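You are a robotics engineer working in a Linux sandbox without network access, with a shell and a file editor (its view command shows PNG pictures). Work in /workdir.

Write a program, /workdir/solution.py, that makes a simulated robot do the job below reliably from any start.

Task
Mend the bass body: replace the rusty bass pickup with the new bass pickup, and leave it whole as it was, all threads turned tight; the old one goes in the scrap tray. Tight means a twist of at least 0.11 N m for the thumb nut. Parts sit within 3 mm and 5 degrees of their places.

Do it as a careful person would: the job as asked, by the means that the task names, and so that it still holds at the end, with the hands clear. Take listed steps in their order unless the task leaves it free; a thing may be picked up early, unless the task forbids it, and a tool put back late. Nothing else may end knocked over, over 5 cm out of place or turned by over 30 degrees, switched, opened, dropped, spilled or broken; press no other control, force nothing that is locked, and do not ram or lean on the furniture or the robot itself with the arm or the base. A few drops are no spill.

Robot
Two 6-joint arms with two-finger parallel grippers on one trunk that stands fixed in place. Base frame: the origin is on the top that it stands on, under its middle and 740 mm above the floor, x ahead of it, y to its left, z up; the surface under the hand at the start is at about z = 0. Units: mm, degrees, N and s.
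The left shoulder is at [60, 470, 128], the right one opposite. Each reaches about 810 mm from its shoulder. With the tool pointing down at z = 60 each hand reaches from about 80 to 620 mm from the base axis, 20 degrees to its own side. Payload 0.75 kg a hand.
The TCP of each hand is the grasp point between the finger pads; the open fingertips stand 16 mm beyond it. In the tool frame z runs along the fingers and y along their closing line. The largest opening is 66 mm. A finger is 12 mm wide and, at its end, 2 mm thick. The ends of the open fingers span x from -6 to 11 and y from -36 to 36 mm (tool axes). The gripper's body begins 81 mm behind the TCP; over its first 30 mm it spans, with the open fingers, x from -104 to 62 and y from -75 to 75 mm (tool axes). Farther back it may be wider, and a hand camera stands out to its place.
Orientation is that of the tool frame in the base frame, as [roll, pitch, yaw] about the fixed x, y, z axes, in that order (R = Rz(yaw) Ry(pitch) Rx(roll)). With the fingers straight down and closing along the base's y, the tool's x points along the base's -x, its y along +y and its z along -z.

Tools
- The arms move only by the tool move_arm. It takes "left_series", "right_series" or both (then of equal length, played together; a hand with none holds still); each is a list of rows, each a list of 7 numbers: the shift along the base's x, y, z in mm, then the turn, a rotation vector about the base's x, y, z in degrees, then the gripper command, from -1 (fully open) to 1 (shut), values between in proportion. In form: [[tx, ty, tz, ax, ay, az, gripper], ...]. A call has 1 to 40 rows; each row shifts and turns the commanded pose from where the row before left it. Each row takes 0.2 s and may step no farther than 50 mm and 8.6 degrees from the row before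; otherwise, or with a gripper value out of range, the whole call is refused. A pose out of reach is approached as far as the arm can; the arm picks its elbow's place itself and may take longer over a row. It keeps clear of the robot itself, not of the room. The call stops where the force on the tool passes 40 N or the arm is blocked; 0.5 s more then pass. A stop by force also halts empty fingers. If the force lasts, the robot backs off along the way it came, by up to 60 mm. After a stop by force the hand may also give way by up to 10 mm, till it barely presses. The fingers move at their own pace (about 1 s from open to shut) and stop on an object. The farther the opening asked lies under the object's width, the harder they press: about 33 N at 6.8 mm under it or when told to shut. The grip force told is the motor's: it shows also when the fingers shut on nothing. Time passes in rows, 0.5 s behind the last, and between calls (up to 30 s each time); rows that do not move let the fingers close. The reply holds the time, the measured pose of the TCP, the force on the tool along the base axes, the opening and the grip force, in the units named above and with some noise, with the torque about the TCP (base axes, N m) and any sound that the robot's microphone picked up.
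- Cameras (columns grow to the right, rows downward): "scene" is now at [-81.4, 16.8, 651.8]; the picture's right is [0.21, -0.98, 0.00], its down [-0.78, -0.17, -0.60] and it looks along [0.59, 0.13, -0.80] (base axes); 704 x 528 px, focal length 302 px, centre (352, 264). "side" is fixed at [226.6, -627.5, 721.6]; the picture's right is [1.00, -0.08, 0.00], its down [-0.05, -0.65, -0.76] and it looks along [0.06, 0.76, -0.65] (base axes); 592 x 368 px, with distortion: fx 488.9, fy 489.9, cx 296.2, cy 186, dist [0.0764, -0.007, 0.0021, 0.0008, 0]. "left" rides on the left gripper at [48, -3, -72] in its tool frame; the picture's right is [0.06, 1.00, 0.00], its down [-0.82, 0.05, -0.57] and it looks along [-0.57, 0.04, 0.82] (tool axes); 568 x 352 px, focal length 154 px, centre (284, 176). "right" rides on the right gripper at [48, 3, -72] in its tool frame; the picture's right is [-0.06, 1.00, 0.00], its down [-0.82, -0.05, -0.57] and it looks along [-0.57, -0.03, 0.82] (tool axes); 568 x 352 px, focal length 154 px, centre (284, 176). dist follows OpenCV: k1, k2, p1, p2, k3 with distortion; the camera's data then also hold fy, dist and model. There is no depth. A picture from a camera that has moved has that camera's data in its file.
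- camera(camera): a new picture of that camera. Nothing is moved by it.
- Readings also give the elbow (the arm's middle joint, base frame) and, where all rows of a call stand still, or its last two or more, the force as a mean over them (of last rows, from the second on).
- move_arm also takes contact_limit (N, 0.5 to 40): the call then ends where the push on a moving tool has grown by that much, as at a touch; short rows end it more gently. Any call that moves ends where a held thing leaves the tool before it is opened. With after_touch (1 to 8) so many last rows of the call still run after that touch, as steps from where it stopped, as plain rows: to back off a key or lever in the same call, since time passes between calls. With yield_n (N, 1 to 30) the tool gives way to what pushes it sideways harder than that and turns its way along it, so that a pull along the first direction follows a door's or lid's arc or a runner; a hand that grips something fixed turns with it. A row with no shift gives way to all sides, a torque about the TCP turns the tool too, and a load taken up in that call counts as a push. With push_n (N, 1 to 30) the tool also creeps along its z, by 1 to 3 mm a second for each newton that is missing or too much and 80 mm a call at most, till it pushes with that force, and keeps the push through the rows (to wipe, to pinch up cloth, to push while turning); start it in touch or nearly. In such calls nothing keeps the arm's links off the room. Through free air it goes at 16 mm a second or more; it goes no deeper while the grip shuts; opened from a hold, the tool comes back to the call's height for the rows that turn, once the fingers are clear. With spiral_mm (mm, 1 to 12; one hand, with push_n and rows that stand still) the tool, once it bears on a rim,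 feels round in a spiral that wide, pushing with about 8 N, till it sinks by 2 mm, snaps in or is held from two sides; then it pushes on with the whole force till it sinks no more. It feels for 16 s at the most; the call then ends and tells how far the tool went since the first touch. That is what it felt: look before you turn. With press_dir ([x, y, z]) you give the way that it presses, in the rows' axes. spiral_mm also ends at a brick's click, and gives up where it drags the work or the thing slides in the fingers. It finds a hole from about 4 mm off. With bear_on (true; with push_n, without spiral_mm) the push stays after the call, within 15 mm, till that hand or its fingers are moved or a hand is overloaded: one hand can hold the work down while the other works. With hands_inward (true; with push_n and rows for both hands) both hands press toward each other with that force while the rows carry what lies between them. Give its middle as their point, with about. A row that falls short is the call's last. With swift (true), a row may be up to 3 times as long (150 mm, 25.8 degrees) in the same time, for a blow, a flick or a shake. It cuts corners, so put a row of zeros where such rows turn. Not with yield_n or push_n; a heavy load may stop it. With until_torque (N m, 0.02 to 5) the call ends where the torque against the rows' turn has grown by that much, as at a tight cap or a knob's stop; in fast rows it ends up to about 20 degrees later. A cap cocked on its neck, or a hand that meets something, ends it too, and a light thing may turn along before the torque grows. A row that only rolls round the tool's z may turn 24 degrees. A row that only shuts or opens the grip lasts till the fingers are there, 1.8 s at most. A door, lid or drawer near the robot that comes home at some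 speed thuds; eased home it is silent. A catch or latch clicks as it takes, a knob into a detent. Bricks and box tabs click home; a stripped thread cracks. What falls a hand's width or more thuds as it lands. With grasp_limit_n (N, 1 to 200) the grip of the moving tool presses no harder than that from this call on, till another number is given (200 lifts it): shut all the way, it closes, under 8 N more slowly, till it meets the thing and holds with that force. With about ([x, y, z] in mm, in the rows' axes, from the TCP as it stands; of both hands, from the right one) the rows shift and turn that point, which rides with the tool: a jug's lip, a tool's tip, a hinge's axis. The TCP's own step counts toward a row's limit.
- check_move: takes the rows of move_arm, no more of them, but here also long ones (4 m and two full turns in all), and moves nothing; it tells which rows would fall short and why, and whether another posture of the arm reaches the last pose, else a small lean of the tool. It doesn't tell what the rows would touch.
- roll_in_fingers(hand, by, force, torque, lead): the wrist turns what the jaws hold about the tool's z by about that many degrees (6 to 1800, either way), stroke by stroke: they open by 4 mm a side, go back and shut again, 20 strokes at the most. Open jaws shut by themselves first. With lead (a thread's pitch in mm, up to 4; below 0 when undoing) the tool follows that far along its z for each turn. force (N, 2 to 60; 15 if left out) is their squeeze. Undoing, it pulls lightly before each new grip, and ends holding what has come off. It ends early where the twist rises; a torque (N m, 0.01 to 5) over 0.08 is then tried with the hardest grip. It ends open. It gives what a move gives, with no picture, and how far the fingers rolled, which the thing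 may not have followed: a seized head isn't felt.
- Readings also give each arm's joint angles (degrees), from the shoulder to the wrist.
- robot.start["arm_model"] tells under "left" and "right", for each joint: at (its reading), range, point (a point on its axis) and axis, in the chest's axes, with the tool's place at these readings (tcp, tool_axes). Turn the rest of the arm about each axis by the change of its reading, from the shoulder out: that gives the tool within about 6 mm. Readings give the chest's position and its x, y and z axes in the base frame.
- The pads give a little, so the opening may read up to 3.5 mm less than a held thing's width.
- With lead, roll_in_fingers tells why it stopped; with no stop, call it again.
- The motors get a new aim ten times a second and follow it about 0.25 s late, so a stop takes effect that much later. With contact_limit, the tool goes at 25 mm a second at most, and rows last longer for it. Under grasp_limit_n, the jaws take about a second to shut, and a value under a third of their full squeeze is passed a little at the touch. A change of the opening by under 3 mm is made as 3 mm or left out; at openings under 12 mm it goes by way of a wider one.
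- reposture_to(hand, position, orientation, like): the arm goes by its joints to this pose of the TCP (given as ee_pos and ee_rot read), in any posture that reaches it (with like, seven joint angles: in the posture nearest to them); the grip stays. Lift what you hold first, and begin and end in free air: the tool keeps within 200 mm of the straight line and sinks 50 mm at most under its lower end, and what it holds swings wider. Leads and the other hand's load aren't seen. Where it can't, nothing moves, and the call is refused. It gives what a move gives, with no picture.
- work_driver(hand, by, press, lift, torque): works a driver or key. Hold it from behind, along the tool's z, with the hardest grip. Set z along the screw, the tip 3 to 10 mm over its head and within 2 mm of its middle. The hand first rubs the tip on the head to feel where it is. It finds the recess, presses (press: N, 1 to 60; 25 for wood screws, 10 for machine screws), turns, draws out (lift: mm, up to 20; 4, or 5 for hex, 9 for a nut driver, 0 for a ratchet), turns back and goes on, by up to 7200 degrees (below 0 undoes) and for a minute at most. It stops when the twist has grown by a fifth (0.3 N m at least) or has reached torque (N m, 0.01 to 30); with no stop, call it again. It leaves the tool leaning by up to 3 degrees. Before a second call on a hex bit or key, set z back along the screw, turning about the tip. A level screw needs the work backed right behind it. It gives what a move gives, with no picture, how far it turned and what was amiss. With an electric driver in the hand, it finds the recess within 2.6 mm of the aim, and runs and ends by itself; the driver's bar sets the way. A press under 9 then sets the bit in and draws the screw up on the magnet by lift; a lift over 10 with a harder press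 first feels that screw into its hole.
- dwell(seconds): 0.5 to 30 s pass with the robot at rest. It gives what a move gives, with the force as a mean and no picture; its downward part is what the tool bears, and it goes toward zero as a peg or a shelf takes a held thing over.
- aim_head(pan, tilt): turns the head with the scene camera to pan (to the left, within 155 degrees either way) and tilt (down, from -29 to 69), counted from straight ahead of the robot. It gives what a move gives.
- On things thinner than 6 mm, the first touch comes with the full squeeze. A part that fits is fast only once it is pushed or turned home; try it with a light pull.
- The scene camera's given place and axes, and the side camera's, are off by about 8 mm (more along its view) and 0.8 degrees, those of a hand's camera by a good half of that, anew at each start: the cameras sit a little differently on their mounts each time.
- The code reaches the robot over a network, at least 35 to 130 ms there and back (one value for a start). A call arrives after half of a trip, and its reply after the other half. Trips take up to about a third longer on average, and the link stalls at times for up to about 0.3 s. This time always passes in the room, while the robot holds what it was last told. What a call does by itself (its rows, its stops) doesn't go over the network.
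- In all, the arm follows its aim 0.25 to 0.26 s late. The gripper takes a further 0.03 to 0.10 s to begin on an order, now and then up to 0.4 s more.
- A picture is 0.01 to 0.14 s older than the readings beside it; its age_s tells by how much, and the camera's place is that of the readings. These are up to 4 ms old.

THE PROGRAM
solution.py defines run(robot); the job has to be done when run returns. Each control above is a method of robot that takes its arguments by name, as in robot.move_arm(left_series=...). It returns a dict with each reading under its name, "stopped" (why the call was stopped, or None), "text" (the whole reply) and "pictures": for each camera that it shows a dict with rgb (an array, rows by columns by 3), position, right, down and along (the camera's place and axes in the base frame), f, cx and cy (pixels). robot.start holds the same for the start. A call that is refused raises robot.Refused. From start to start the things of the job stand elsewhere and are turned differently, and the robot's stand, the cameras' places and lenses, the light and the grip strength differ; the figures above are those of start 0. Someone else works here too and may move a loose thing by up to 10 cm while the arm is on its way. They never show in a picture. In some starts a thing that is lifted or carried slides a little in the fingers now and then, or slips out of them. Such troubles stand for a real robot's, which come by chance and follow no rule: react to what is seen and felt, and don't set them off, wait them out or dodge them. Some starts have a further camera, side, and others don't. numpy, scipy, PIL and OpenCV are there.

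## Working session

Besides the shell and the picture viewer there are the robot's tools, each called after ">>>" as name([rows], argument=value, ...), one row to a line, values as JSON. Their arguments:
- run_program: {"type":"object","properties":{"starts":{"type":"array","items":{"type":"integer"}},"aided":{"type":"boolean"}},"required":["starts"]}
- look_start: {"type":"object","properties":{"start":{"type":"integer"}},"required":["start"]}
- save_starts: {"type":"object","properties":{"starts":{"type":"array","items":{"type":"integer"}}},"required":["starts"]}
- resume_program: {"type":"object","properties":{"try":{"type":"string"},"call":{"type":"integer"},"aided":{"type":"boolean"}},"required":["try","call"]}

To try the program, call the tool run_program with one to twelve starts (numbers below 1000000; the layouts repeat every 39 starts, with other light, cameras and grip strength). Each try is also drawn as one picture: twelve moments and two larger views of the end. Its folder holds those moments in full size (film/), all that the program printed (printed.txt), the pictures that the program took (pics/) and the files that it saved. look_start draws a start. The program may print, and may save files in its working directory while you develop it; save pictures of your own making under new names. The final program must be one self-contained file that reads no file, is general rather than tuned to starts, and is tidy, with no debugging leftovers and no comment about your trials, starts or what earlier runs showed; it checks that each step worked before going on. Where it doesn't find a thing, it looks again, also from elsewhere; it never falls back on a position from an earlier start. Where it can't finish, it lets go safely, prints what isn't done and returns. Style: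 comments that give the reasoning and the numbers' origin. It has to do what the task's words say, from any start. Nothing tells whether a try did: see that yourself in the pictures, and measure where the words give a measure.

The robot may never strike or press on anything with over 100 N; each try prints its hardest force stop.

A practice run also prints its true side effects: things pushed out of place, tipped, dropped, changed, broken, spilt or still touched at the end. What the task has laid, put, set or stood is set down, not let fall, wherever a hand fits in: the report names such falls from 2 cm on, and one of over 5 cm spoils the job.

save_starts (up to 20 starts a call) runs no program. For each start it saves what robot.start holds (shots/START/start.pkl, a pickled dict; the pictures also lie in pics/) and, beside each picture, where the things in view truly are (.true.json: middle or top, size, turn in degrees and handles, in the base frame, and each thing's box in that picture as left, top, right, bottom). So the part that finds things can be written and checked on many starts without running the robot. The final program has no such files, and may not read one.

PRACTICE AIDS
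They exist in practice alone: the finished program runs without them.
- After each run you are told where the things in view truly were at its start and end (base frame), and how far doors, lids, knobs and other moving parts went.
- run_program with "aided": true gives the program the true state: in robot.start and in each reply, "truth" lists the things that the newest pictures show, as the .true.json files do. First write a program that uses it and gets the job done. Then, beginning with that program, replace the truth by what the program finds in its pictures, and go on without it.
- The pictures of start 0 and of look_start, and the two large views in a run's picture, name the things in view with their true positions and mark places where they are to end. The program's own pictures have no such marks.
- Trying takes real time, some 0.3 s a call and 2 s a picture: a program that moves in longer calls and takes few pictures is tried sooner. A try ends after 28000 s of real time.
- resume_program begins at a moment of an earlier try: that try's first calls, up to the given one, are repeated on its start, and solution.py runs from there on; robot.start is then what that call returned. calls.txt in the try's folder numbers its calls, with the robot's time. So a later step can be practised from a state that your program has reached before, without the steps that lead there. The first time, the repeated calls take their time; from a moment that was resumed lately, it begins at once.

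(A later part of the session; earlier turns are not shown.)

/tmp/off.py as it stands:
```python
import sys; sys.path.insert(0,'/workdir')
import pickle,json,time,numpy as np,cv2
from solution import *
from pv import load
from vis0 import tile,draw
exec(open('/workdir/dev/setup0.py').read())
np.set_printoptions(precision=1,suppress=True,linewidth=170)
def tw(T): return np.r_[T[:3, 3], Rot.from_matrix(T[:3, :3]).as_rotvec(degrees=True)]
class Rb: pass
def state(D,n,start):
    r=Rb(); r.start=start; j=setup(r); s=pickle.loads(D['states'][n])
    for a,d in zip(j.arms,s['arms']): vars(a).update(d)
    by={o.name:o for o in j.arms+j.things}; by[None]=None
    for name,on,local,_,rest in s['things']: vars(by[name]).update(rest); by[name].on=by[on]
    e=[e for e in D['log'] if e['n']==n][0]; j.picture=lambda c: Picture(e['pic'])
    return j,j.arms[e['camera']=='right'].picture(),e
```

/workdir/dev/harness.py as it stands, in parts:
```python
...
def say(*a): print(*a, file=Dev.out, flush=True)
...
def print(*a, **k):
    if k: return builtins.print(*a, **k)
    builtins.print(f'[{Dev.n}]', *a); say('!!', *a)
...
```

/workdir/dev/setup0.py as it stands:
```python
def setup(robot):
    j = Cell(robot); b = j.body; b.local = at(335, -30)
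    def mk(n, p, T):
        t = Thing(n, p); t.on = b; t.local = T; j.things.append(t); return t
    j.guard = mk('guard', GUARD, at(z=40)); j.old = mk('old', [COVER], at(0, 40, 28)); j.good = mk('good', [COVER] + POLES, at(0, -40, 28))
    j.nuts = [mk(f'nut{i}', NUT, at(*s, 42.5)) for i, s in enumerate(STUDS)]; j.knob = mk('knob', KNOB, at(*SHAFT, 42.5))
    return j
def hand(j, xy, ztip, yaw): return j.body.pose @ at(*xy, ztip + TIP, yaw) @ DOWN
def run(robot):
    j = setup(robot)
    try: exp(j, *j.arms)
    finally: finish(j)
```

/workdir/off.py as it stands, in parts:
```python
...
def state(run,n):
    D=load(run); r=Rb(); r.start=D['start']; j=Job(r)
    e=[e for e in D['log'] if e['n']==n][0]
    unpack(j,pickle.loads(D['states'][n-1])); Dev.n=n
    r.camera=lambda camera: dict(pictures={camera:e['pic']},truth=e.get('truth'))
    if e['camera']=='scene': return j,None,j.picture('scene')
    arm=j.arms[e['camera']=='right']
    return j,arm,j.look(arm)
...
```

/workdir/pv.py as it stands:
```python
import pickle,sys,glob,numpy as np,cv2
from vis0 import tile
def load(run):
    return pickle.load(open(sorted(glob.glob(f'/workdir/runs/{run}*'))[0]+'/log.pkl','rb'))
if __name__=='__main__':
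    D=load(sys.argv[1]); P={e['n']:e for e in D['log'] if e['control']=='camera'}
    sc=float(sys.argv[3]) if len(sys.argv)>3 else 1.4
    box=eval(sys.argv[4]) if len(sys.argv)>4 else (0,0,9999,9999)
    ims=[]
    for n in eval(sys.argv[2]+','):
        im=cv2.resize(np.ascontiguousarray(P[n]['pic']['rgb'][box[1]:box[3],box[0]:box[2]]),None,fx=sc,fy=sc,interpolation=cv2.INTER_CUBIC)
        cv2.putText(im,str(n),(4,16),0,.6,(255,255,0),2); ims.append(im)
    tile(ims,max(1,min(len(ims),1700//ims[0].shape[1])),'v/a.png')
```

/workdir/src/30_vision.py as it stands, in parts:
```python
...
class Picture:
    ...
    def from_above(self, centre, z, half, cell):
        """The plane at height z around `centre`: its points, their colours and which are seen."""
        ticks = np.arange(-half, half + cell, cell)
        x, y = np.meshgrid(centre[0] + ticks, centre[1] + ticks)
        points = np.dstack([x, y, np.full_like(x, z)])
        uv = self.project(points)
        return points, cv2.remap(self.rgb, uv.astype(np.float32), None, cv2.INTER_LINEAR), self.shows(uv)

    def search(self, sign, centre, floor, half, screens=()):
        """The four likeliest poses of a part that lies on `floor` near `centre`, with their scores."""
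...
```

```bash
cd /workdir; cat > /tmp/hs.py <<'E'
import sys,re,glob,collections,numpy as np
S=collections.defaultdict(list)
for f in sum([glob.glob(f'/workdir/runs/{a}/trace.txt') for a in sys.argv[1:]],[]):
    stage=-1; prev=''
    for l in open(f):
        w=l.split()
        if not w: continue
        if w[0]=='==': stage=int(w[2].strip('(,'))
        elif len(w)>2 and w[1] in('L','R'):
            z=re.search(r'\[\S+ \S+ (\S+)\|',l); prev=w[1]+w[2].split('.')[0]+('' if w[2]!='visit.go' else 'H' if float(z[1])>54 else 'L')
        elif len(w)>2 and w[1] in('look','refit'):
            m=re.findall(r'(\d+)/(\d+)',l); d=np.array(re.search(r'\[(.*)\]',l)[1].split(),float)
            if m: S[stage,prev,w[1] if w[1]=='look' else w[3][:4]].append((int(m[0][0])/max(1,int(m[0][1])),int(m[0][0]),np.abs(d[:3]).max()))
for k,v in sorted(S.items()):
    v=np.array(v); print(*k,f'n{len(v)} {v[:,0].min():.2f}/{np.median(v[:,0]):.2f} h{v[:,1].min():.0f} d{np.median(v[:,2]):.1f}/{v[:,2].max():.1f}',end=' | ')
E
python3 /tmp/hs.py '027_start[1235]' 027_start25; python3 - <<'E'
import sys; sys.path.insert(0,'/workdir')
from off import *
for run,n in (('024',310),('024',315),('024',318)):
    j,a,P=state(run,n); c=P.from_above((145,279),27,8,1)[1].reshape(-1,3); t=P.from_above((145+12,279+40),4,5,1)[1].reshape(-1,3); say(c.mean(0),np.log(c+10).mean(0)@[0,1,-1],t.mean(0),np.log(t+10).mean(0)@[0,1,-1])
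E
```

```text
-1 Ltravel look n5 0.76/0.83 h375 d6.3/13.6 | -1 Rtravel look n5 0.74/0.83 h353 d9.9/15.4 | 0 Lhover knob n5 0.76/0.90 h22 d0.9/1.0 | 0 Lhover look n5 0.87/0.89 h165 d0.4/1.2 | 0 LvisitH look n5 0.85/0.86 h402 d0.8/2.5 | 0 LvisitL look n5 0.86/0.86 h370 d0.2/0.4 | 0 Rpull_knob look n5 0.73/0.79 h215 d0.3/0.5 | 0 Rtravel look n5 0.77/0.79 h271 d3.1/4.3 | 1 Lhover look n5 0.93/0.96 h122 d1.2/1.4 | 1 Lhover nut n5 1.00/1.00 h22 d0.6/0.8 | 1 LvisitH look n35 0.87/0.90 h388 d0.6/2.1 | 1 LvisitL look n35 0.81/0.88 h313 d0.2/0.6 | 2 Rhover look n5 0.86/0.87 h180 d1.1/1.5 | 2 Rhover nut n5 0.78/0.91 h18 d0.9/1.5 | 2 RvisitH look n36 0.87/0.93 h245 d0.5/2.0 | 2 RvisitL look n35 0.88/0.93 h191 d0.2/0.7 | 3 RvisitH look n5 0.89/0.90 h273 d1.7/3.6 | 3 RvisitL look n5 0.85/0.87 h234 d0.2/0.3 | 4 Lbring look n5 0.02/0.53 h1 d0.0/1.2 | 4 Lbring tray n5 0.86/0.88 h43 d2.6/3.2 | 4 Lhover look n5 0.00/0.06 h0 d0.0/3.2 | 4 Lhover pick n5 0.35/0.51 h25 d0.0/2.1 | 4 Ltravel look n5 0.00/0.39 h0 d0.0/0.0 | 4 Ltravel tray n10 0.46/0.87 h30 d2.6/26.4 | 4 LvisitH look n5 0.91/0.91 h203 d1.9/2.8 | 4 LvisitL look n5 0.80/0.84 h165 d0.3/0.5 | 5 Lbring look n5 0.93/0.98 h199 d0.6/4.5 | 5 Lbring pick n5 0.94/0.96 h106 d0.5/2.9 | 5 Lhover look n5 0.95/0.96 h141 d0.3/0.4 | 5 Lhover pick n5 0.92/0.94 h93 d0.2/0.8 | 5 Ltravel look n12 0.04/0.63 h2 d0.8/3.4 | 5 Ltravel pick n4 0.94/0.95 h117 d0.9/1.0 | 5 LvisitL look n8 0.00/0.66 h0 d0.6/3.8 | 5 LvisitL pick n8 0.89/0.98 h113 d0.9/3.0 | 6 Rbring [0.1 n3 0.80/0.83 h130 d0.5/0.6 | 6 Rbring [0.2 n1 0.98/0.98 h179 d0.6/0.6 | 6 Rbring look n4 0.87/0.89 h119 d1.2/1.8 | 6 Rhover [0.0 n4 0.93/0.98 h151 d0.1/0.1 | 6 Rhover look n4 0.52/0.57 h66 d0.7/1.4 | 7 Rhover look n5 0.77/0.82 h105 d1.1/4.8 | 7 Rhover nut n5 0.91/0.96 h20 d0.6/1.6 | 7 Rtake look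 n4 0.63/0.68 h66 d0.5/0.9 | 7 Rtake nut n4 0.70/0.87 h16 d1.4/1.8 | 7 Rtravel look n4 0.86/0.88 h284 d1.7/2.9 | 7 Rtravel nut n12 0.33/0.43 h11 d0.0/1.0 | 7 RvisitL look n8 0.66/0.76 h96 d0.7/1.2 | 7 RvisitL nut n8 0.60/0.79 h24 d0.3/0.6 | 8 RvisitH look n24 0.70/0.85 h159 d0.6/1.2 | 8 RvisitL look n24 0.67/0.88 h129 d0.5/0.7 | 9 Lhover look n4 0.77/0.87 h178 d0.6/1.1 | 9 Lhover nut n4 0.54/0.73 h13 d0.2/0.5 | 9 Ltake look n4 0.79/0.90 h132 d0.2/0.4 | 9 Ltake nut n4 1.00/1.00 h22 d0.8/1.2 | 9 Ltravel look n4 0.84/0.96 h217 d1.9/3.1 | 9 Ltravel nut n5 0.25/0.95 h10 d0.4/0.8 | 9 LvisitH look n4 0.80/0.92 h169 d0.3/0.7 | 9 LvisitH nut n4 1.00/1.00 h40 d0.4/0.7 | 9 LvisitL look n4 0.78/0.92 h129 d0.2/0.3 | 9 LvisitL nut n4 0.95/0.97 h38 d0.2/0.3 | 10 LvisitH look n26 0.76/0.91 h230 d0.3/1.9 | 10 LvisitL look n22 0.74/0.91 h199 d0.3/0.7 | 11 Lhover knob n4 0.87/0.90 h26 d1.8/2.3 | 11 Lhover look n4 0.81/0.89 h295 d0.5/1.1 | 11 Ltake knob n4 0.70/0.70 h21 d1.1/1.2 | 11 Ltake look n4 0.74/0.83 h125 d0.2/0.3 | 11 Ltravel knob n12 0.00/0.42 h0 d0.0/1.3 | 11 Ltravel look n4 0.81/0.91 h294 d1.1/1.5 | 11 LvisitH knob n4 0.77/0.78 h46 d0.6/0.8 | 11 LvisitH look n4 0.79/0.90 h223 d0.4/0.6 | 11 LvisitL knob n4 0.77/0.83 h46 d0.7/0.8 | 11 LvisitL look n4 0.79/0.89 h173 d0.3/0.8 | 12 Lpress_knob look n3 0.81/0.83 h254 d0.3/0.3 | 311   look [0.0 0.0 0.0 0.0 0.0 0.0] 11/28 UNSURE
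[106.5  67.3  48.8] 0.2782888412475586 [93.7 62.6 47.3] 0.22988080978393555
316   look [0.0 0.0 0.0 0.0 0.0 0.0] 28/50 UNSURE
[132.5  83.1  59.7] 0.29233598709106445 [50.1 36.3 29.4] 0.16202330589294434
319   look [0.0 0.0 0.0 0.0 0.0 0.0] 71/134 UNSURE
[95.1 61.5 45.7] 0.2551262378692627 [94.7 62.7 46.9] 0.2393035888671875
```

```bash
cd /workdir && wc -l src/*.py && cat build.sh && ls dev && cat src/10_geom.py src/20_parts.py
```

```text
  187 src/10_geom.py
  107 src/20_parts.py
  170 src/30_vision.py
  231 src/40_arm.py
  156 src/50_cell.py
  475 src/60_job.py
 1326 total
#!/bin/sh
cd /workdir; if [ $# -gt 0 ]; then cat src/*.py dev/harness.py "$@" > solution.py; else cat src/*.py > solution.py; fi; python3 -m py_compile solution.py
e1.py
e10.py
e11.py
e12.py
e13.py
e14.py
e2.py
e3.py
e4.py
e5.py
e6.py
e7.py
e8.py
e9.py
harness.py
lib.py
none.py
old_arm.txt
r.py
setup0.py
"""Replace the rusty pickup of a bass body, and put the body together again.

The knob, the two thumb nuts and the pickguard come off, the pickups are changed, and all goes
back in reverse. The parts have under a millimetre of play and the hands are read some
millimetres off, so every fine move is taken from what the hand's camera sees of the body.
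"""
import itertools

import cv2
import numpy as np
from scipy.interpolate import CubicSpline
from scipy.spatial.transform import Rotation as Rot

inv, norm = np.linalg.inv, np.linalg.norm


class Mishap(Exception):
    """Something went amiss that another try may mend."""


class Trouble(Exception):
    """A step cannot be done."""


# --------------------------------------------------------------------------
# Poses: 4 x 4 matrices, in mm and degrees
# --------------------------------------------------------------------------

def twist(x):
    """The pose that shifts by x[:3] and turns by the rotation vector x[3:]."""
    T = np.eye(4)
    T[:3, :3] = cv2.Rodrigues(np.radians(np.asarray(x[3:6], float)))[0]
    T[:3, 3] = x[:3]
    return T


def at(x=0.0, y=0.0, z=0.0, yaw=0.0):
    return twist([x, y, z, 0, 0, yaw])


def apart(A, B):
    """The shift and turn, in base axes, that take pose B to pose A."""
    turn = Rot.from_matrix(A[:3, :3] @ B[:3, :3].T).as_rotvec(degrees=True)
    return np.r_[A[:3, 3] - B[:3, 3], turn]


def nudged(T, x):
    """Pose T shifted, and turned about its own origin, in base axes."""
    N = twist([0, 0, 0, *x[3:]]) @ T
    N[:3, 3] = T[:3, 3] + x[:3]
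    return N


def carry(T, points):
    return np.asarray(points, float) @ T[:3, :3].T + T[:3, 3]


def yaw_of(T):
    return np.degrees(np.arctan2(T[1, 0], T[0, 0]))


def level(T, z):
    """Pose T laid flat at height z."""
    return at(*T[:2, 3], z, yaw_of(T))


def aside(A, B):
    """How far two poses lie apart, as seen from above."""
    return norm(A[:2, 3] - B[:2, 3])


def wrap(angle):
    return (angle + 180) % 360 - 180


def unit(v):
    return v / (norm(v, axis=-1, keepdims=True) + 1e-12)


DOWN = np.diag([-1.0, 1.0, -1.0, 1.0])   # fingers down, closing along y, camera toward -x


# --------------------------------------------------------------------------
# Shapes that are looked for in the pictures
# --------------------------------------------------------------------------

def rect(x, y, dx, dy):
    return np.array([[-1, -1], [1, -1], [1, 1], [-1, 1]]) * [dx / 2, dy / 2] + [x, y]


def ring(x, y, r, n=24):
    a = np.arange(n) * 2 * np.pi / n
    return np.c_[x + r * np.cos(a), y + r * np.sin(a)]


def curve(points, n):
    """A smooth closed curve through the points, as n corners."""
    p = np.reshape(points, (-1, 2))
    p = np.vstack([p, p[:1]])
    return CubicSpline(np.linspace(0, 1, len(p)), p, bc_type="periodic")(np.arange(n) / n)


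def pick(image, uv):
    """The image's values at the pixels nearest to uv."""
    col = np.clip(np.round(uv[..., 0]), 0, image.shape[1] - 1).astype(int)
    row = np.clip(np.round(uv[..., 1]), 0, image.shape[0] - 1).astype(int)
    return image[row, col]


class Prism:
    """An anticlockwise polygon drawn up from z0 to z1 and grown by `rounded` all round.

    `step` is the mix of red, green and blue that rises across its outline going outward (zeros:
    any change; None: the prism only hides things). Without `foot`, the lower edge isn't used.
    """

    def __init__(self, corners, z0, z1, step, rounded=0.0, foot=True, hides=True, spacing=3.0, holes=()):
        self.corners = np.asarray(corners, float)
        self.z0, self.z1, self.step = z0, z1, step
        self.rounded, self.foot, self.hides, self.spacing = rounded, foot, hides, spacing
        # The distance from the polygon, in cells of half a millimetre.
        self.origin = self.corners.min(0) - 20
        cells = [np.int32(np.round((p - self.origin) * 2)) for p in (self.corners, *holes)]
        plan = np.ones(cells[0].max(0)[::-1] + 40, np.uint8)
        cv2.fillPoly(plan, cells[:1], 0)
        cv2.fillPoly(plan, cells[1:], 1)
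        self.plan = cv2.distanceTransform(plan, cv2.DIST_L2, 5) / 2
        self.sides = np.roll(self.corners, -1, 0) - self.corners
        count = np.maximum(1, np.round(norm(self.sides, axis=1) / spacing)).astype(int)
        side_of = np.repeat(np.arange(len(count)), count)
        along = np.concatenate([(np.arange(n) + 0.5) / n for n in count])
        marks = self.corners[side_of] + along[:, None] * self.sides[side_of]
        solid = self.distance(marks) < 1 - rounded
        self.marks, self.side_of = marks[solid], side_of[solid]

    def distance(self, points):
        return pick(self.plan, (points[..., :2] - self.origin) * 2) - self.rounded

    def outline(self, eye):
        """Points and tangents of the outline as seen from `eye`, which is above the prism."""
        to_eye = eye[:2] - self.corners
        facing = self.sides[:, 1] * to_eye[:, 0] - self.sides[:, 0] * to_eye[:, 1] > 0
        low = facing[self.side_of]
        keep = ~low | self.foot
        points = [np.c_[self.marks, np.where(low, self.z0, self.z1)][keep]]
        tangents = [np.c_[unit(self.sides)[self.side_of], np.zeros(len(low))][keep]]
        n = int((self.z1 - self.z0) / self.spacing)
        for i in np.flatnonzero(facing != np.roll(facing, 1)) if n else ():
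            z = self.z0 + (np.arange(n) + 0.5) / n * (self.z1 - self.z0)
            points.append(np.c_[np.tile(self.corners[i], (n, 1)), z])
            tangents.append(np.tile([0, 0, -1.0 if facing[i] else 1.0], (n, 1)))
        points, tangents = np.vstack(points), np.vstack(tangents)
        return points + self.rounded * unit(np.cross(tangents, eye - points)), tangents

    def covers(self, eye, points, margin=1.5):
        """Which points lie behind this prism, or nearly so, as seen from `eye`."""
        hidden = np.zeros(points.shape[:-1], bool)
        way = eye - points
        for z in np.linspace(self.z0, self.z1 + self.rounded, 2 + int((self.z1 - self.z0) / 3)):
            t = (z - points[..., 2]) / np.maximum(way[..., 2], 1e-3)
            near = self.distance(points + t[..., None] * way) < margin
            hidden |= near & (z > points[..., 2] + 0.5) & (t < 1)
        return hidden


class Sign:
    """A part's top, `z` above its underside, as a pattern to be searched for over a wide area.

    `tone` mixes the logarithms of red, green, blue and the brightest of them, which makes it proof
    against the light's strength and colour. `patches` are polygons with their tone, amid a `margin` of 0.
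    The pattern repeats after a turn of `period` degrees and is drawn in cells of `cell` mm.
    """

    def __init__(self, tone, z, patches, margin, period, cell):
        self.tone, self.z, self.cell = np.float32(tone), z, cell
        self.radius = norm(patches[0][0], axis=1).max()
        half, self.patterns = int((self.radius + margin) / cell) + 1, []
        for yaw in np.arange(0, period, 7.5):
            tones, area = np.zeros((2, 8 * half + 4, 8 * half + 4), np.float32)   # four times as fine
            for corners, value in patches:
                cells = np.int32(np.round(corners @ at(yaw=yaw)[:2, :2].T * 4 / cell + 4 * half + 1.5))
                cv2.fillPoly(tones, [cells], value)
                cv2.fillPoly(area, [cells], 1)
                cv2.polylines(area, [cells], True, 1, int(8 * margin / cell) + 1)
            tones, area = (cv2.resize(a, None, fx=0.25, fy=0.25, interpolation=cv2.INTER_AREA)
                           for a in (tones, area))
            self.patterns.append((yaw, tones, area / area.sum()))

# --------------------------------------------------------------------------
# The parts. Their sizes are measured on hand-camera pictures from many sides.
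# The body's frame lies on the table, midway between the pickups, y toward the
# bridge. Every other part's frame lies in the middle of its underside.
# --------------------------------------------------------------------------

DARK, BRIGHT, ANY = [1 / 3] * 3, [-1 / 3] * 3, [0, 0, 0]
TEAL, ON_TEAL, BRASS, RED = [0.8, -0.8, 0], [-1, 0, 0], [-0.3, 0, 1], [-0.5, 1, 0]

BODY_TOP, CAVITY_FLOOR, GUARD_THICK = 40.0, 28.0, 2.5
GUARD_TOP = BODY_TOP + GUARD_THICK
CAVITIES = [(0, 40), (0, -40)]
STUDS = [(68.1, 81.1), (-72.0, -77.2)]
SHAFT = (-82.1, 73.0)
REST = (66.1, -3.0)             # the thumb rest on the pickguard, its only handle
STUD_TOP, SHAFT_TOP, PICKUP_TOP = 50.0, 56.0, 55.0
THREAD_TOP, PITCH = 47.6, 0.8   # a nut slips this far down its stud before the thread begins
POCKET, POCKET_FLOOR = (0, -130), 28.0      # where the neck would sit
TRAY_FLOOR = 4.0

BODY_LINE = [
    -42.3, 174.4, -68.0, 165.7, -92.1, 153.2, -112.1, 135.9, -123.9, 112.6, -126.1, 85.6,
    -124.1, 59.6, -117.1, 34.5, -107.4, 12.4, -102.4, -6.4, -101.2, -27.5, -102.6, -53.4,
    -106.1, -76.6, -109.1, -94.1, -106.4, -108.0, -99.6, -119.2, -89.4, -126.3, -73.9, -120.8,
    -55.5, -118.1, -38.8, -122.0, -20.9, -119.0, 0.9, -123.5, 24.4, -125.6, 43.4, -129.3,
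    57.3, -136.2, 70.0, -146.3, 83.1, -156.4, 90.9, -162.8, 94.3, -163.6, 102.2, -158.8,
    107.8, -149.1, 111.2, -133.1, 109.0, -111.4, 105.1, -89.5, 98.7, -67.7, 92.3, -43.3,
    92.5, -15.3, 98.1, 13.6, 106.7, 40.7, 118.0, 63.7, 126.0, 85.3, 126.4, 109.2,
    120.0, 132.9, 109.3, 150.2, 95.8, 161.4, 77.7, 169.4, 53.8, 174.5, 29.7, 177.6,
    8.7, 179.0, -15.3, 178.5]
GUARD_LINE = [
    -106.6, 56.2, -103.9, 42.8, -101.2, 29.3, -97.6, 16.2, -93.4, 3.1, -90.1, -10.4,
    -89.1, -24.3, -90.1, -38.1, -91.4, -51.8, -91.4, -65.4, -90.3, -79.0, -87.3, -92.3,
    -77.0, -101.5, -63.3, -102.8, -49.8, -101.8, -37.0, -96.9, -23.6, -94.3, -9.9, -94.5,
    3.9, -94.3, 17.6, -94.5, 31.1, -95.8, 39.2, -106.8, 50.4, -115.3, 63.3, -120.6,
    77.2, -117.9, 84.0, -104.7, 86.0, -91.0, 86.8, -77.2, 85.8, -63.5, 83.5, -49.9,
    81.4, -36.4, 80.6, -22.8, 81.2, -9.2, 82.5, 4.2, 84.0, 17.6, 85.2, 31.2,
    86.4, 44.9, 88.2, 58.5, 88.3, 72.3, 84.1, 85.1, 75.2, 94.0, 63.9, 99.7,
    50.6, 101.7, 36.8, 100.6, 23.4, 97.8, 9.9, 95.3, -3.6, 94.6, -16.9, 95.9,
    -30.2, 98.2, -43.8, 100.5, -57.6, 101.4, -70.9, 100.0, -83.7, 96.3, -95.6, 90.1,
    -103.8, 81.5, -107.5, 69.7]


def dot(corners, z, step):
    """A flat mark that hides nothing."""
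    return Prism(corners, z, z, step, hides=False)


WINDOWS = [rect(*c, 76, 36) for c in CAVITIES]
BODY = [Prism(curve(BODY_LINE, 200), 5.8, 34.4, TEAL, rounded=5.6, spacing=9, holes=[rect(*POCKET, 71, 73)]),
        Prism(rect(0, 142.4, 71.7, 50), 41.5, 42.1, ON_TEAL),                   # bridge plate
        Prism(rect(0, 165, 72, 6), 42, 55, None),                               # its back wall
        Prism(rect(0, 134, 68, 12), 42, 51, None),                              # its saddles
        Prism(ring(-88.1, 127.0, 7.7, 6), 42, 42, ON_TEAL),                     # jack
        dot(ring(-88.1, 127.0, 2.9, 10), 42, DARK)] + [dot(rect(*c, 93.6, 35.6), BODY_TOP, DARK) for c in CAVITIES]
GUARD = [Prism(curve(GUARD_LINE, 224), GUARD_THICK, GUARD_THICK, ON_TEAL, spacing=9, holes=WINDOWS),
         Prism(rect(*REST, 11, 54.7), 3.4, 16.4, DARK)] + [dot(w, GUARD_THICK, DARK) for w in WINDOWS]
PICKUP = [Prism(rect(0, 0, 70.2, 30.2), 2, 23.8, DARK, rounded=2, foot=False),  # cover
          Prism(rect(0, 0, 92, 34), 0, 11.3, DARK)]                             # flange
POLES = [dot(ring(x, 0, 4.85, 10), 26.9, BRIGHT) for x in (-27, -9, 9, 27)]
NUT = [Prism(ring(0, 0, 9.55), 0.3, 10.5, BRASS), dot(ring(0, 0, 2.5, 10), 11, [0.5, 0.5, 0])]
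KNOB = [Prism(ring(0, 0, 10.5), 0.4, 18.4, ANY), dot(ring(0, 0, 10.2), 18.4, ANY)]
TRAY = [Prism(rect(0, 0, 108, 128), 1, 24, RED, spacing=6, hides=False)]

GREY, LIGHT = [1 / 3, 1 / 3, 1 / 3, 0], [0, 0, 0, 1]
BASS_SIGN = Sign([-1, 1.5, -0.5, 0], 35, [(curve(BODY_LINE, 80), 1), (curve(GUARD_LINE, 80), 0.2)], 25, 360, 6)
GUARD_SIGN = Sign(GREY, GUARD_THICK, [(curve(GUARD_LINE, 80), 1), (rect(*REST, 11, 55), -1)]
                  + [(w, 0) for w in WINDOWS], 15, 360, 4)
TRAY_SIGN = Sign([1, -1, 0, 0], 18, [(rect(0, 0, 110, 130), 1)], 20, 180, 4)
NEW_SIGN = Sign(GREY, 26.5, [(rect(0, 0, 74, 34), -1)] + [(p.corners, 0.3) for p in POLES], 2, 180, 2)
OLD_SIGN = Sign(LIGHT, 20, [(rect(0, 0, 80, 34), -1)], 10, 180, 2)
NUT_SIGN = Sign([0.5, 0.5, -1, 0], 9, [(ring(0, 0, 10), 1)], 6, 1, 1.5)
KNOB_SIGN = Sign([1, -1, 0, 0], 19, [(ring(0, 0, 10.5), 1)], 6, 1, 1.5)

# Straight edges of one finger in the tool frame, y counted from the jaw's face;
# the other finger is its mirror image. The last figure is the number of marks.
FINGER_EDGES = [
    (18.52, 24.40, -35.32, 8.69, 2.82, 14.34, 16), (4.95, -0.14, 15.96, -1.74, -0.22, 15.59, 6),
    (-2.34, 0.07, 13.59, -25.03, 6.33, -49.11, 16), (6.87, 5.14, -28.67, 9.39, 6.16, -41.05, 6),
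    (9.67, 6.18, -42.96, 16.88, 7.14, -50.70, 6), (15.18, 7.55, -55.65, 4.17, 7.45, -55.64, 6)]
FINGER_SHADE = [(6.5, 0, 16.5), (-3.4, 0, 16), (-26, 6.6, -52), (-26, 8, -70), (22, 60, -62),
                (23, 60, -42), (23, 30, -42), (18.5, 24.4, -35.3)]
TIP = 16.0                      # the fingertips beyond the TCP
WIDEST = 66.0


class Thing:
    """A part, with its pose in the frame of what bears it: the table (None), a part or an arm.

    The fingertips take it at `hold`, in its own frame, and the jaws then read `width`.
    A `seated` part is in its place on the body; any other may have been moved since it was seen.
    """

    def __init__(self, name, prisms, sign, hold=None, width=0.0):
        self.name, self.prisms, self.sign, self.hold, self.width = name, prisms, sign, hold, width
        self.height = max(p.z1 + p.rounded for p in prisms)
        self.round = len(sign.patterns) == 1
        self.on, self.local, self.seated = None, None, False

    @property
    def pose(self):
        return self.local if self.on is None else self.on.pose @ self.local

    def put(self, pose, on, seated=False):
        self.on, self.seated = on, seated
        self.local = pose if on is None else inv(on.pose) @ pose
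```

```bash
cd /workdir && cat src/30_vision.py
```

```text
# --------------------------------------------------------------------------
# Seeing: outlines of known shapes are fitted to the edges in a picture
# --------------------------------------------------------------------------

class Picture:
    def __init__(self, data):
        self.rgb = np.asarray(data["rgb"], np.float32)
        self.f, self.centre = data["f"], np.array([data["cx"], data["cy"]]) - 0.5
        self.pose = at(*data["position"])
        axes = np.array([data["right"], data["down"], data["along"]]).T
        self.pose[:3, :3] = Rot.from_matrix(axes).as_matrix()
        self.masked = np.zeros(self.rgb.shape[:2], np.uint8)
        self.sure = False       # whether the bass in it has told the camera's pose

    def project(self, points):
        p = carry(inv(self.pose), points)
        return p[..., :2] / np.maximum(p[..., 2:], 0.5) * self.f + self.centre

    def shows(self, uv):
        size = np.array(self.masked.shape[::-1])
        return (uv > 3).all(-1) & (uv < size - 4).all(-1) & (pick(self.masked, uv) == 0)

    def marks(self, points, tangents):
        """Where outline points fall in the picture, and which way is outward there."""
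        uv = self.project(points)
        along = unit(self.project(points + 0.05 * tangents) - uv)
        return uv, along[..., ::-1] * [-1, 1]

    def edges(self, uv, outward, steps, reach):
        """How far outward of each mark its edge lies (px), and how strong that edge is."""
        s = np.arange(-reach - 1.5, reach + 1.51, 0.5)
        profile = 0
        for aside in (-1, 0, 1):
            grid = (uv + aside * outward[:, ::-1] * [1, -1])[:, None] + s[:, None] * outward[:, None]
            profile = profile + cv2.remap(self.rgb, grid.astype(np.float32), None, cv2.INTER_CUBIC,
                                          borderMode=cv2.BORDER_REPLICATE) / 3
        slope = (profile[:, 4:] + profile[:, 3:-1] - profile[:, 1:-3] - profile[:, :-4]) / 2
        rise = rises(slope, steps[:, None])
        before, here, after, s = rise[:, :-2], rise[:, 1:-1], rise[:, 2:], s[3:-3]
        merit = np.sqrt(np.maximum(here, 0)) * ((here >= before) & (here > after))
        best = np.arange(len(uv)), (merit * np.exp(-0.5 * (s / reach) ** 2)).argmax(1)
        a, b, c, found = before[best], here[best], after[best], merit[best] > 0
        return s[best[1]] + found * 0.25 * (a - c) / np.minimum(a - 2 * b + c, -1e-6), b * found

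    def fit(self, outline, pivot, sigma, reaches):
        """The motion of an outline about `pivot` that lays it on the picture's edges.

        `outline(motion)` gives the points, tangents and steps in view after a motion; `sigma` says
        how far each of the six parts of the motion may be expected to go. Returns the motion and,
        for each mark, whether it then lies on an edge.
        """
        x, hits, back = np.zeros(6), np.zeros(0, bool), inv(pivot)
        stiff = 1 / np.maximum(sigma, 1e-3) ** 2
        for reach in reaches:
            motion = pivot @ twist(x) @ back
            points, tangents, steps = outline(motion)
            if len(points) < 6:
                return motion, np.zeros(0, bool)
            uv, outward = self.marks(points, tangents)
            offset, strength = self.edges(uv, outward, steps, reach)
            local = carry(back @ inv(motion), points)
            # Grain makes edges of up to some 6 levels; from 25 on an edge is sure.
            trust = np.clip((strength - 6) / 19, 0, 1)

            def miss(x):
                return ((self.project(carry(pivot @ twist(x), local)) - uv) * outward).sum(1) - offset

            slopes = np.array([(miss(x + 0.01 * e) - miss(x)) * 100 for e in np.eye(6)]).T
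            for scale in np.array([0.8, 0.5, 0.3, 0.25]) * reach:
                r = miss(x)
                w = trust / (1 + (r / scale) ** 2) ** 2 / (0.15 * reach) ** 2
                x = x - np.linalg.solve(slopes.T * w @ slopes + np.diag(stiff),
                                        slopes.T @ (w * r) + stiff * x)
            hits = (np.abs(miss(x)) < 0.9) & (strength > 9)
        return pivot @ twist(x) @ back, hits

    def outline(self, things, others, motion):
        """The marks of `things` after `motion` that neither they nor `others` hide."""
        solids = [(t, p, motion @ t.pose) for t in things for p in t.prisms]
        screens = solids + [(t, p, t.pose) for t in others if t not in things for p in t.prisms]
        screens = [(t, p, inv(T)) for t, p, T in screens if p.hides]
        eye, found = self.pose[:3, 3], []
        for thing, prism, T in solids:
            if prism.step is None:
                continue
            points, tangents = prism.outline(carry(inv(T), eye))
            points, tangents = carry(T, points), tangents @ T[:3, :3].T
            seen = self.shows(self.project(points))
            for owner, screen, back in screens:
                if screen is not prism and seen.any():
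                    seen &= ~screen.covers(carry(back, eye), carry(back, points))
            found.append(np.c_[points, tangents, np.tile(prism.step, (len(seen), 1))][seen])
        return np.hsplit(np.vstack(found), 3)

    def fit_things(self, things, others, pivot, sigma, reaches):
        return self.fit(lambda motion: self.outline(things, others, motion), pivot, sigma, reaches)

    def merits(self, points, tangents, steps, blur):
        """A rough measure of how well each of many sets of marks lies on edges."""
        soft = cv2.GaussianBlur(self.rgb, (0, 0), blur)
        uv, outward = self.marks(points, tangents)
        rise = rises(pick(soft, uv + 1.5 * blur * outward) - pick(soft, uv - 1.5 * blur * outward), steps)
        return (np.clip(rise, -50, 50) * self.shows(uv)).mean(-1)

    def from_above(self, centre, z, half, cell):
        """The plane at height z around `centre`: its points, their colours and which are seen."""
        ticks = np.arange(-half, half + cell, cell)
        x, y = np.meshgrid(centre[0] + ticks, centre[1] + ticks)
        points = np.dstack([x, y, np.full_like(x, z)])
        uv = self.project(points)
        return points, cv2.remap(self.rgb, uv.astype(np.float32), None, cv2.INTER_LINEAR), self.shows(uv)

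    def search(self, sign, centre, floor, half, screens=()):
        """The four likeliest poses of a part that lies on `floor` near `centre`, with their scores."""
        points, colours, seen = self.from_above(centre, floor + sign.z, half + sign.radius, sign.cell)
        for thing in screens:
            back = inv(thing.pose)
            for prism in thing.prisms:
                if prism.hides:
                    seen &= ~prism.covers(carry(back, self.pose[:3, 3]), carry(back, points), 3)
        seen = np.float32(seen)
        tones, scores = np.log(np.dstack([colours, colours.max(2)]) + 10) @ sign.tone * seen, []
        for _, pattern, area in sign.patterns:
            sums = [cv2.filter2D(image, -1, kernel * area, borderType=cv2.BORDER_CONSTANT) for image, kernel in (
                (seen, 1), (seen, pattern), (seen, pattern ** 2), (tones, 1), (tones ** 2, 1), (tones, pattern))]
            p, pp, t, tt, pt = sums[1:] / np.maximum(sums[0], 0.01)
            # The correlation over what is seen. It is damped where little is seen, and where the
            # tone varies by less than light and shade make it.
            spreads = (np.abs(pp - p * p) + 0.02) * (np.abs(tt - t * t) + 0.15 ** 2)
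            scores.append((pt - p * t) / np.sqrt(spreads) * np.clip(sums[0] / 0.6, 0, 1))
        best, turn, found = np.max(scores, 0), np.argmax(scores, 0), []
        for _ in range(4):
            cell = np.unravel_index(best.argmax(), best.shape)
            found.append((best[cell], at(*points[cell][:2], floor, sign.patterns[turn[cell]][0])))
            best[norm(points - points[cell], axis=2) < sign.radius] = -1
        return found


def rises(change, steps):
    return np.where(np.any(steps, -1), (change * steps).sum(-1), np.sqrt((change ** 2).mean(-1)))


def share(hits):
    return hits.mean() if len(hits) else 0.0


def find_mount(picture, tool, gap):
    """Where a hand's camera sits in the tool frame, by the fingers in its picture; None if unsure.

    The mount is off by up to a centimetre, which is several times the play of the parts.
    """
    points, tangents = [], []
    for side, (*ends, n) in itertools.product((1, -1), FINGER_EDGES):
        a, b = (np.reshape(ends, (2, 3)) + [0, gap / 2, 0]) * [1, side, 1]
        points.append(np.linspace(a, b, n))
        tangents.append(np.tile(unit(b - a) * side, (n, 1)))
    points, tangents = carry(tool, np.vstack(points)), np.vstack(tangents) @ tool[:3, :3].T
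    steps, shift = np.tile(DARK, (len(points), 1)), np.zeros(3)
    for pitch, n, blur in ((2.5, 6, 4.0), (1.0, 3, 2.0), (0.4, 2, 1.0)):
        shifts = shift + pitch * np.array(list(itertools.product(range(-n, n + 1), repeat=3)))
        shift = shifts[picture.merits(points + shifts[:, None], tangents, steps, blur).argmax()]
    # A black shape looks 0.3 px thinner than it is, as the brightness scale isn't linear.
    to_eye = picture.pose[:3, 3] - points - shift
    points = points + shift + (0.3 / picture.f * (to_eye @ picture.pose[:3, 2])[:, None]
                               * unit(np.cross(tangents, to_eye)))
    motion, hits = picture.fit(lambda M: (carry(M, points), tangents @ M[:3, :3].T, steps),
                               picture.pose, [3, 3, 3, 0.4, 0.4, 0.4], (4, 3, 2, 2))
    return inv(motion @ at(*shift) @ tool) @ picture.pose if share(hits) > 0.8 else None
```

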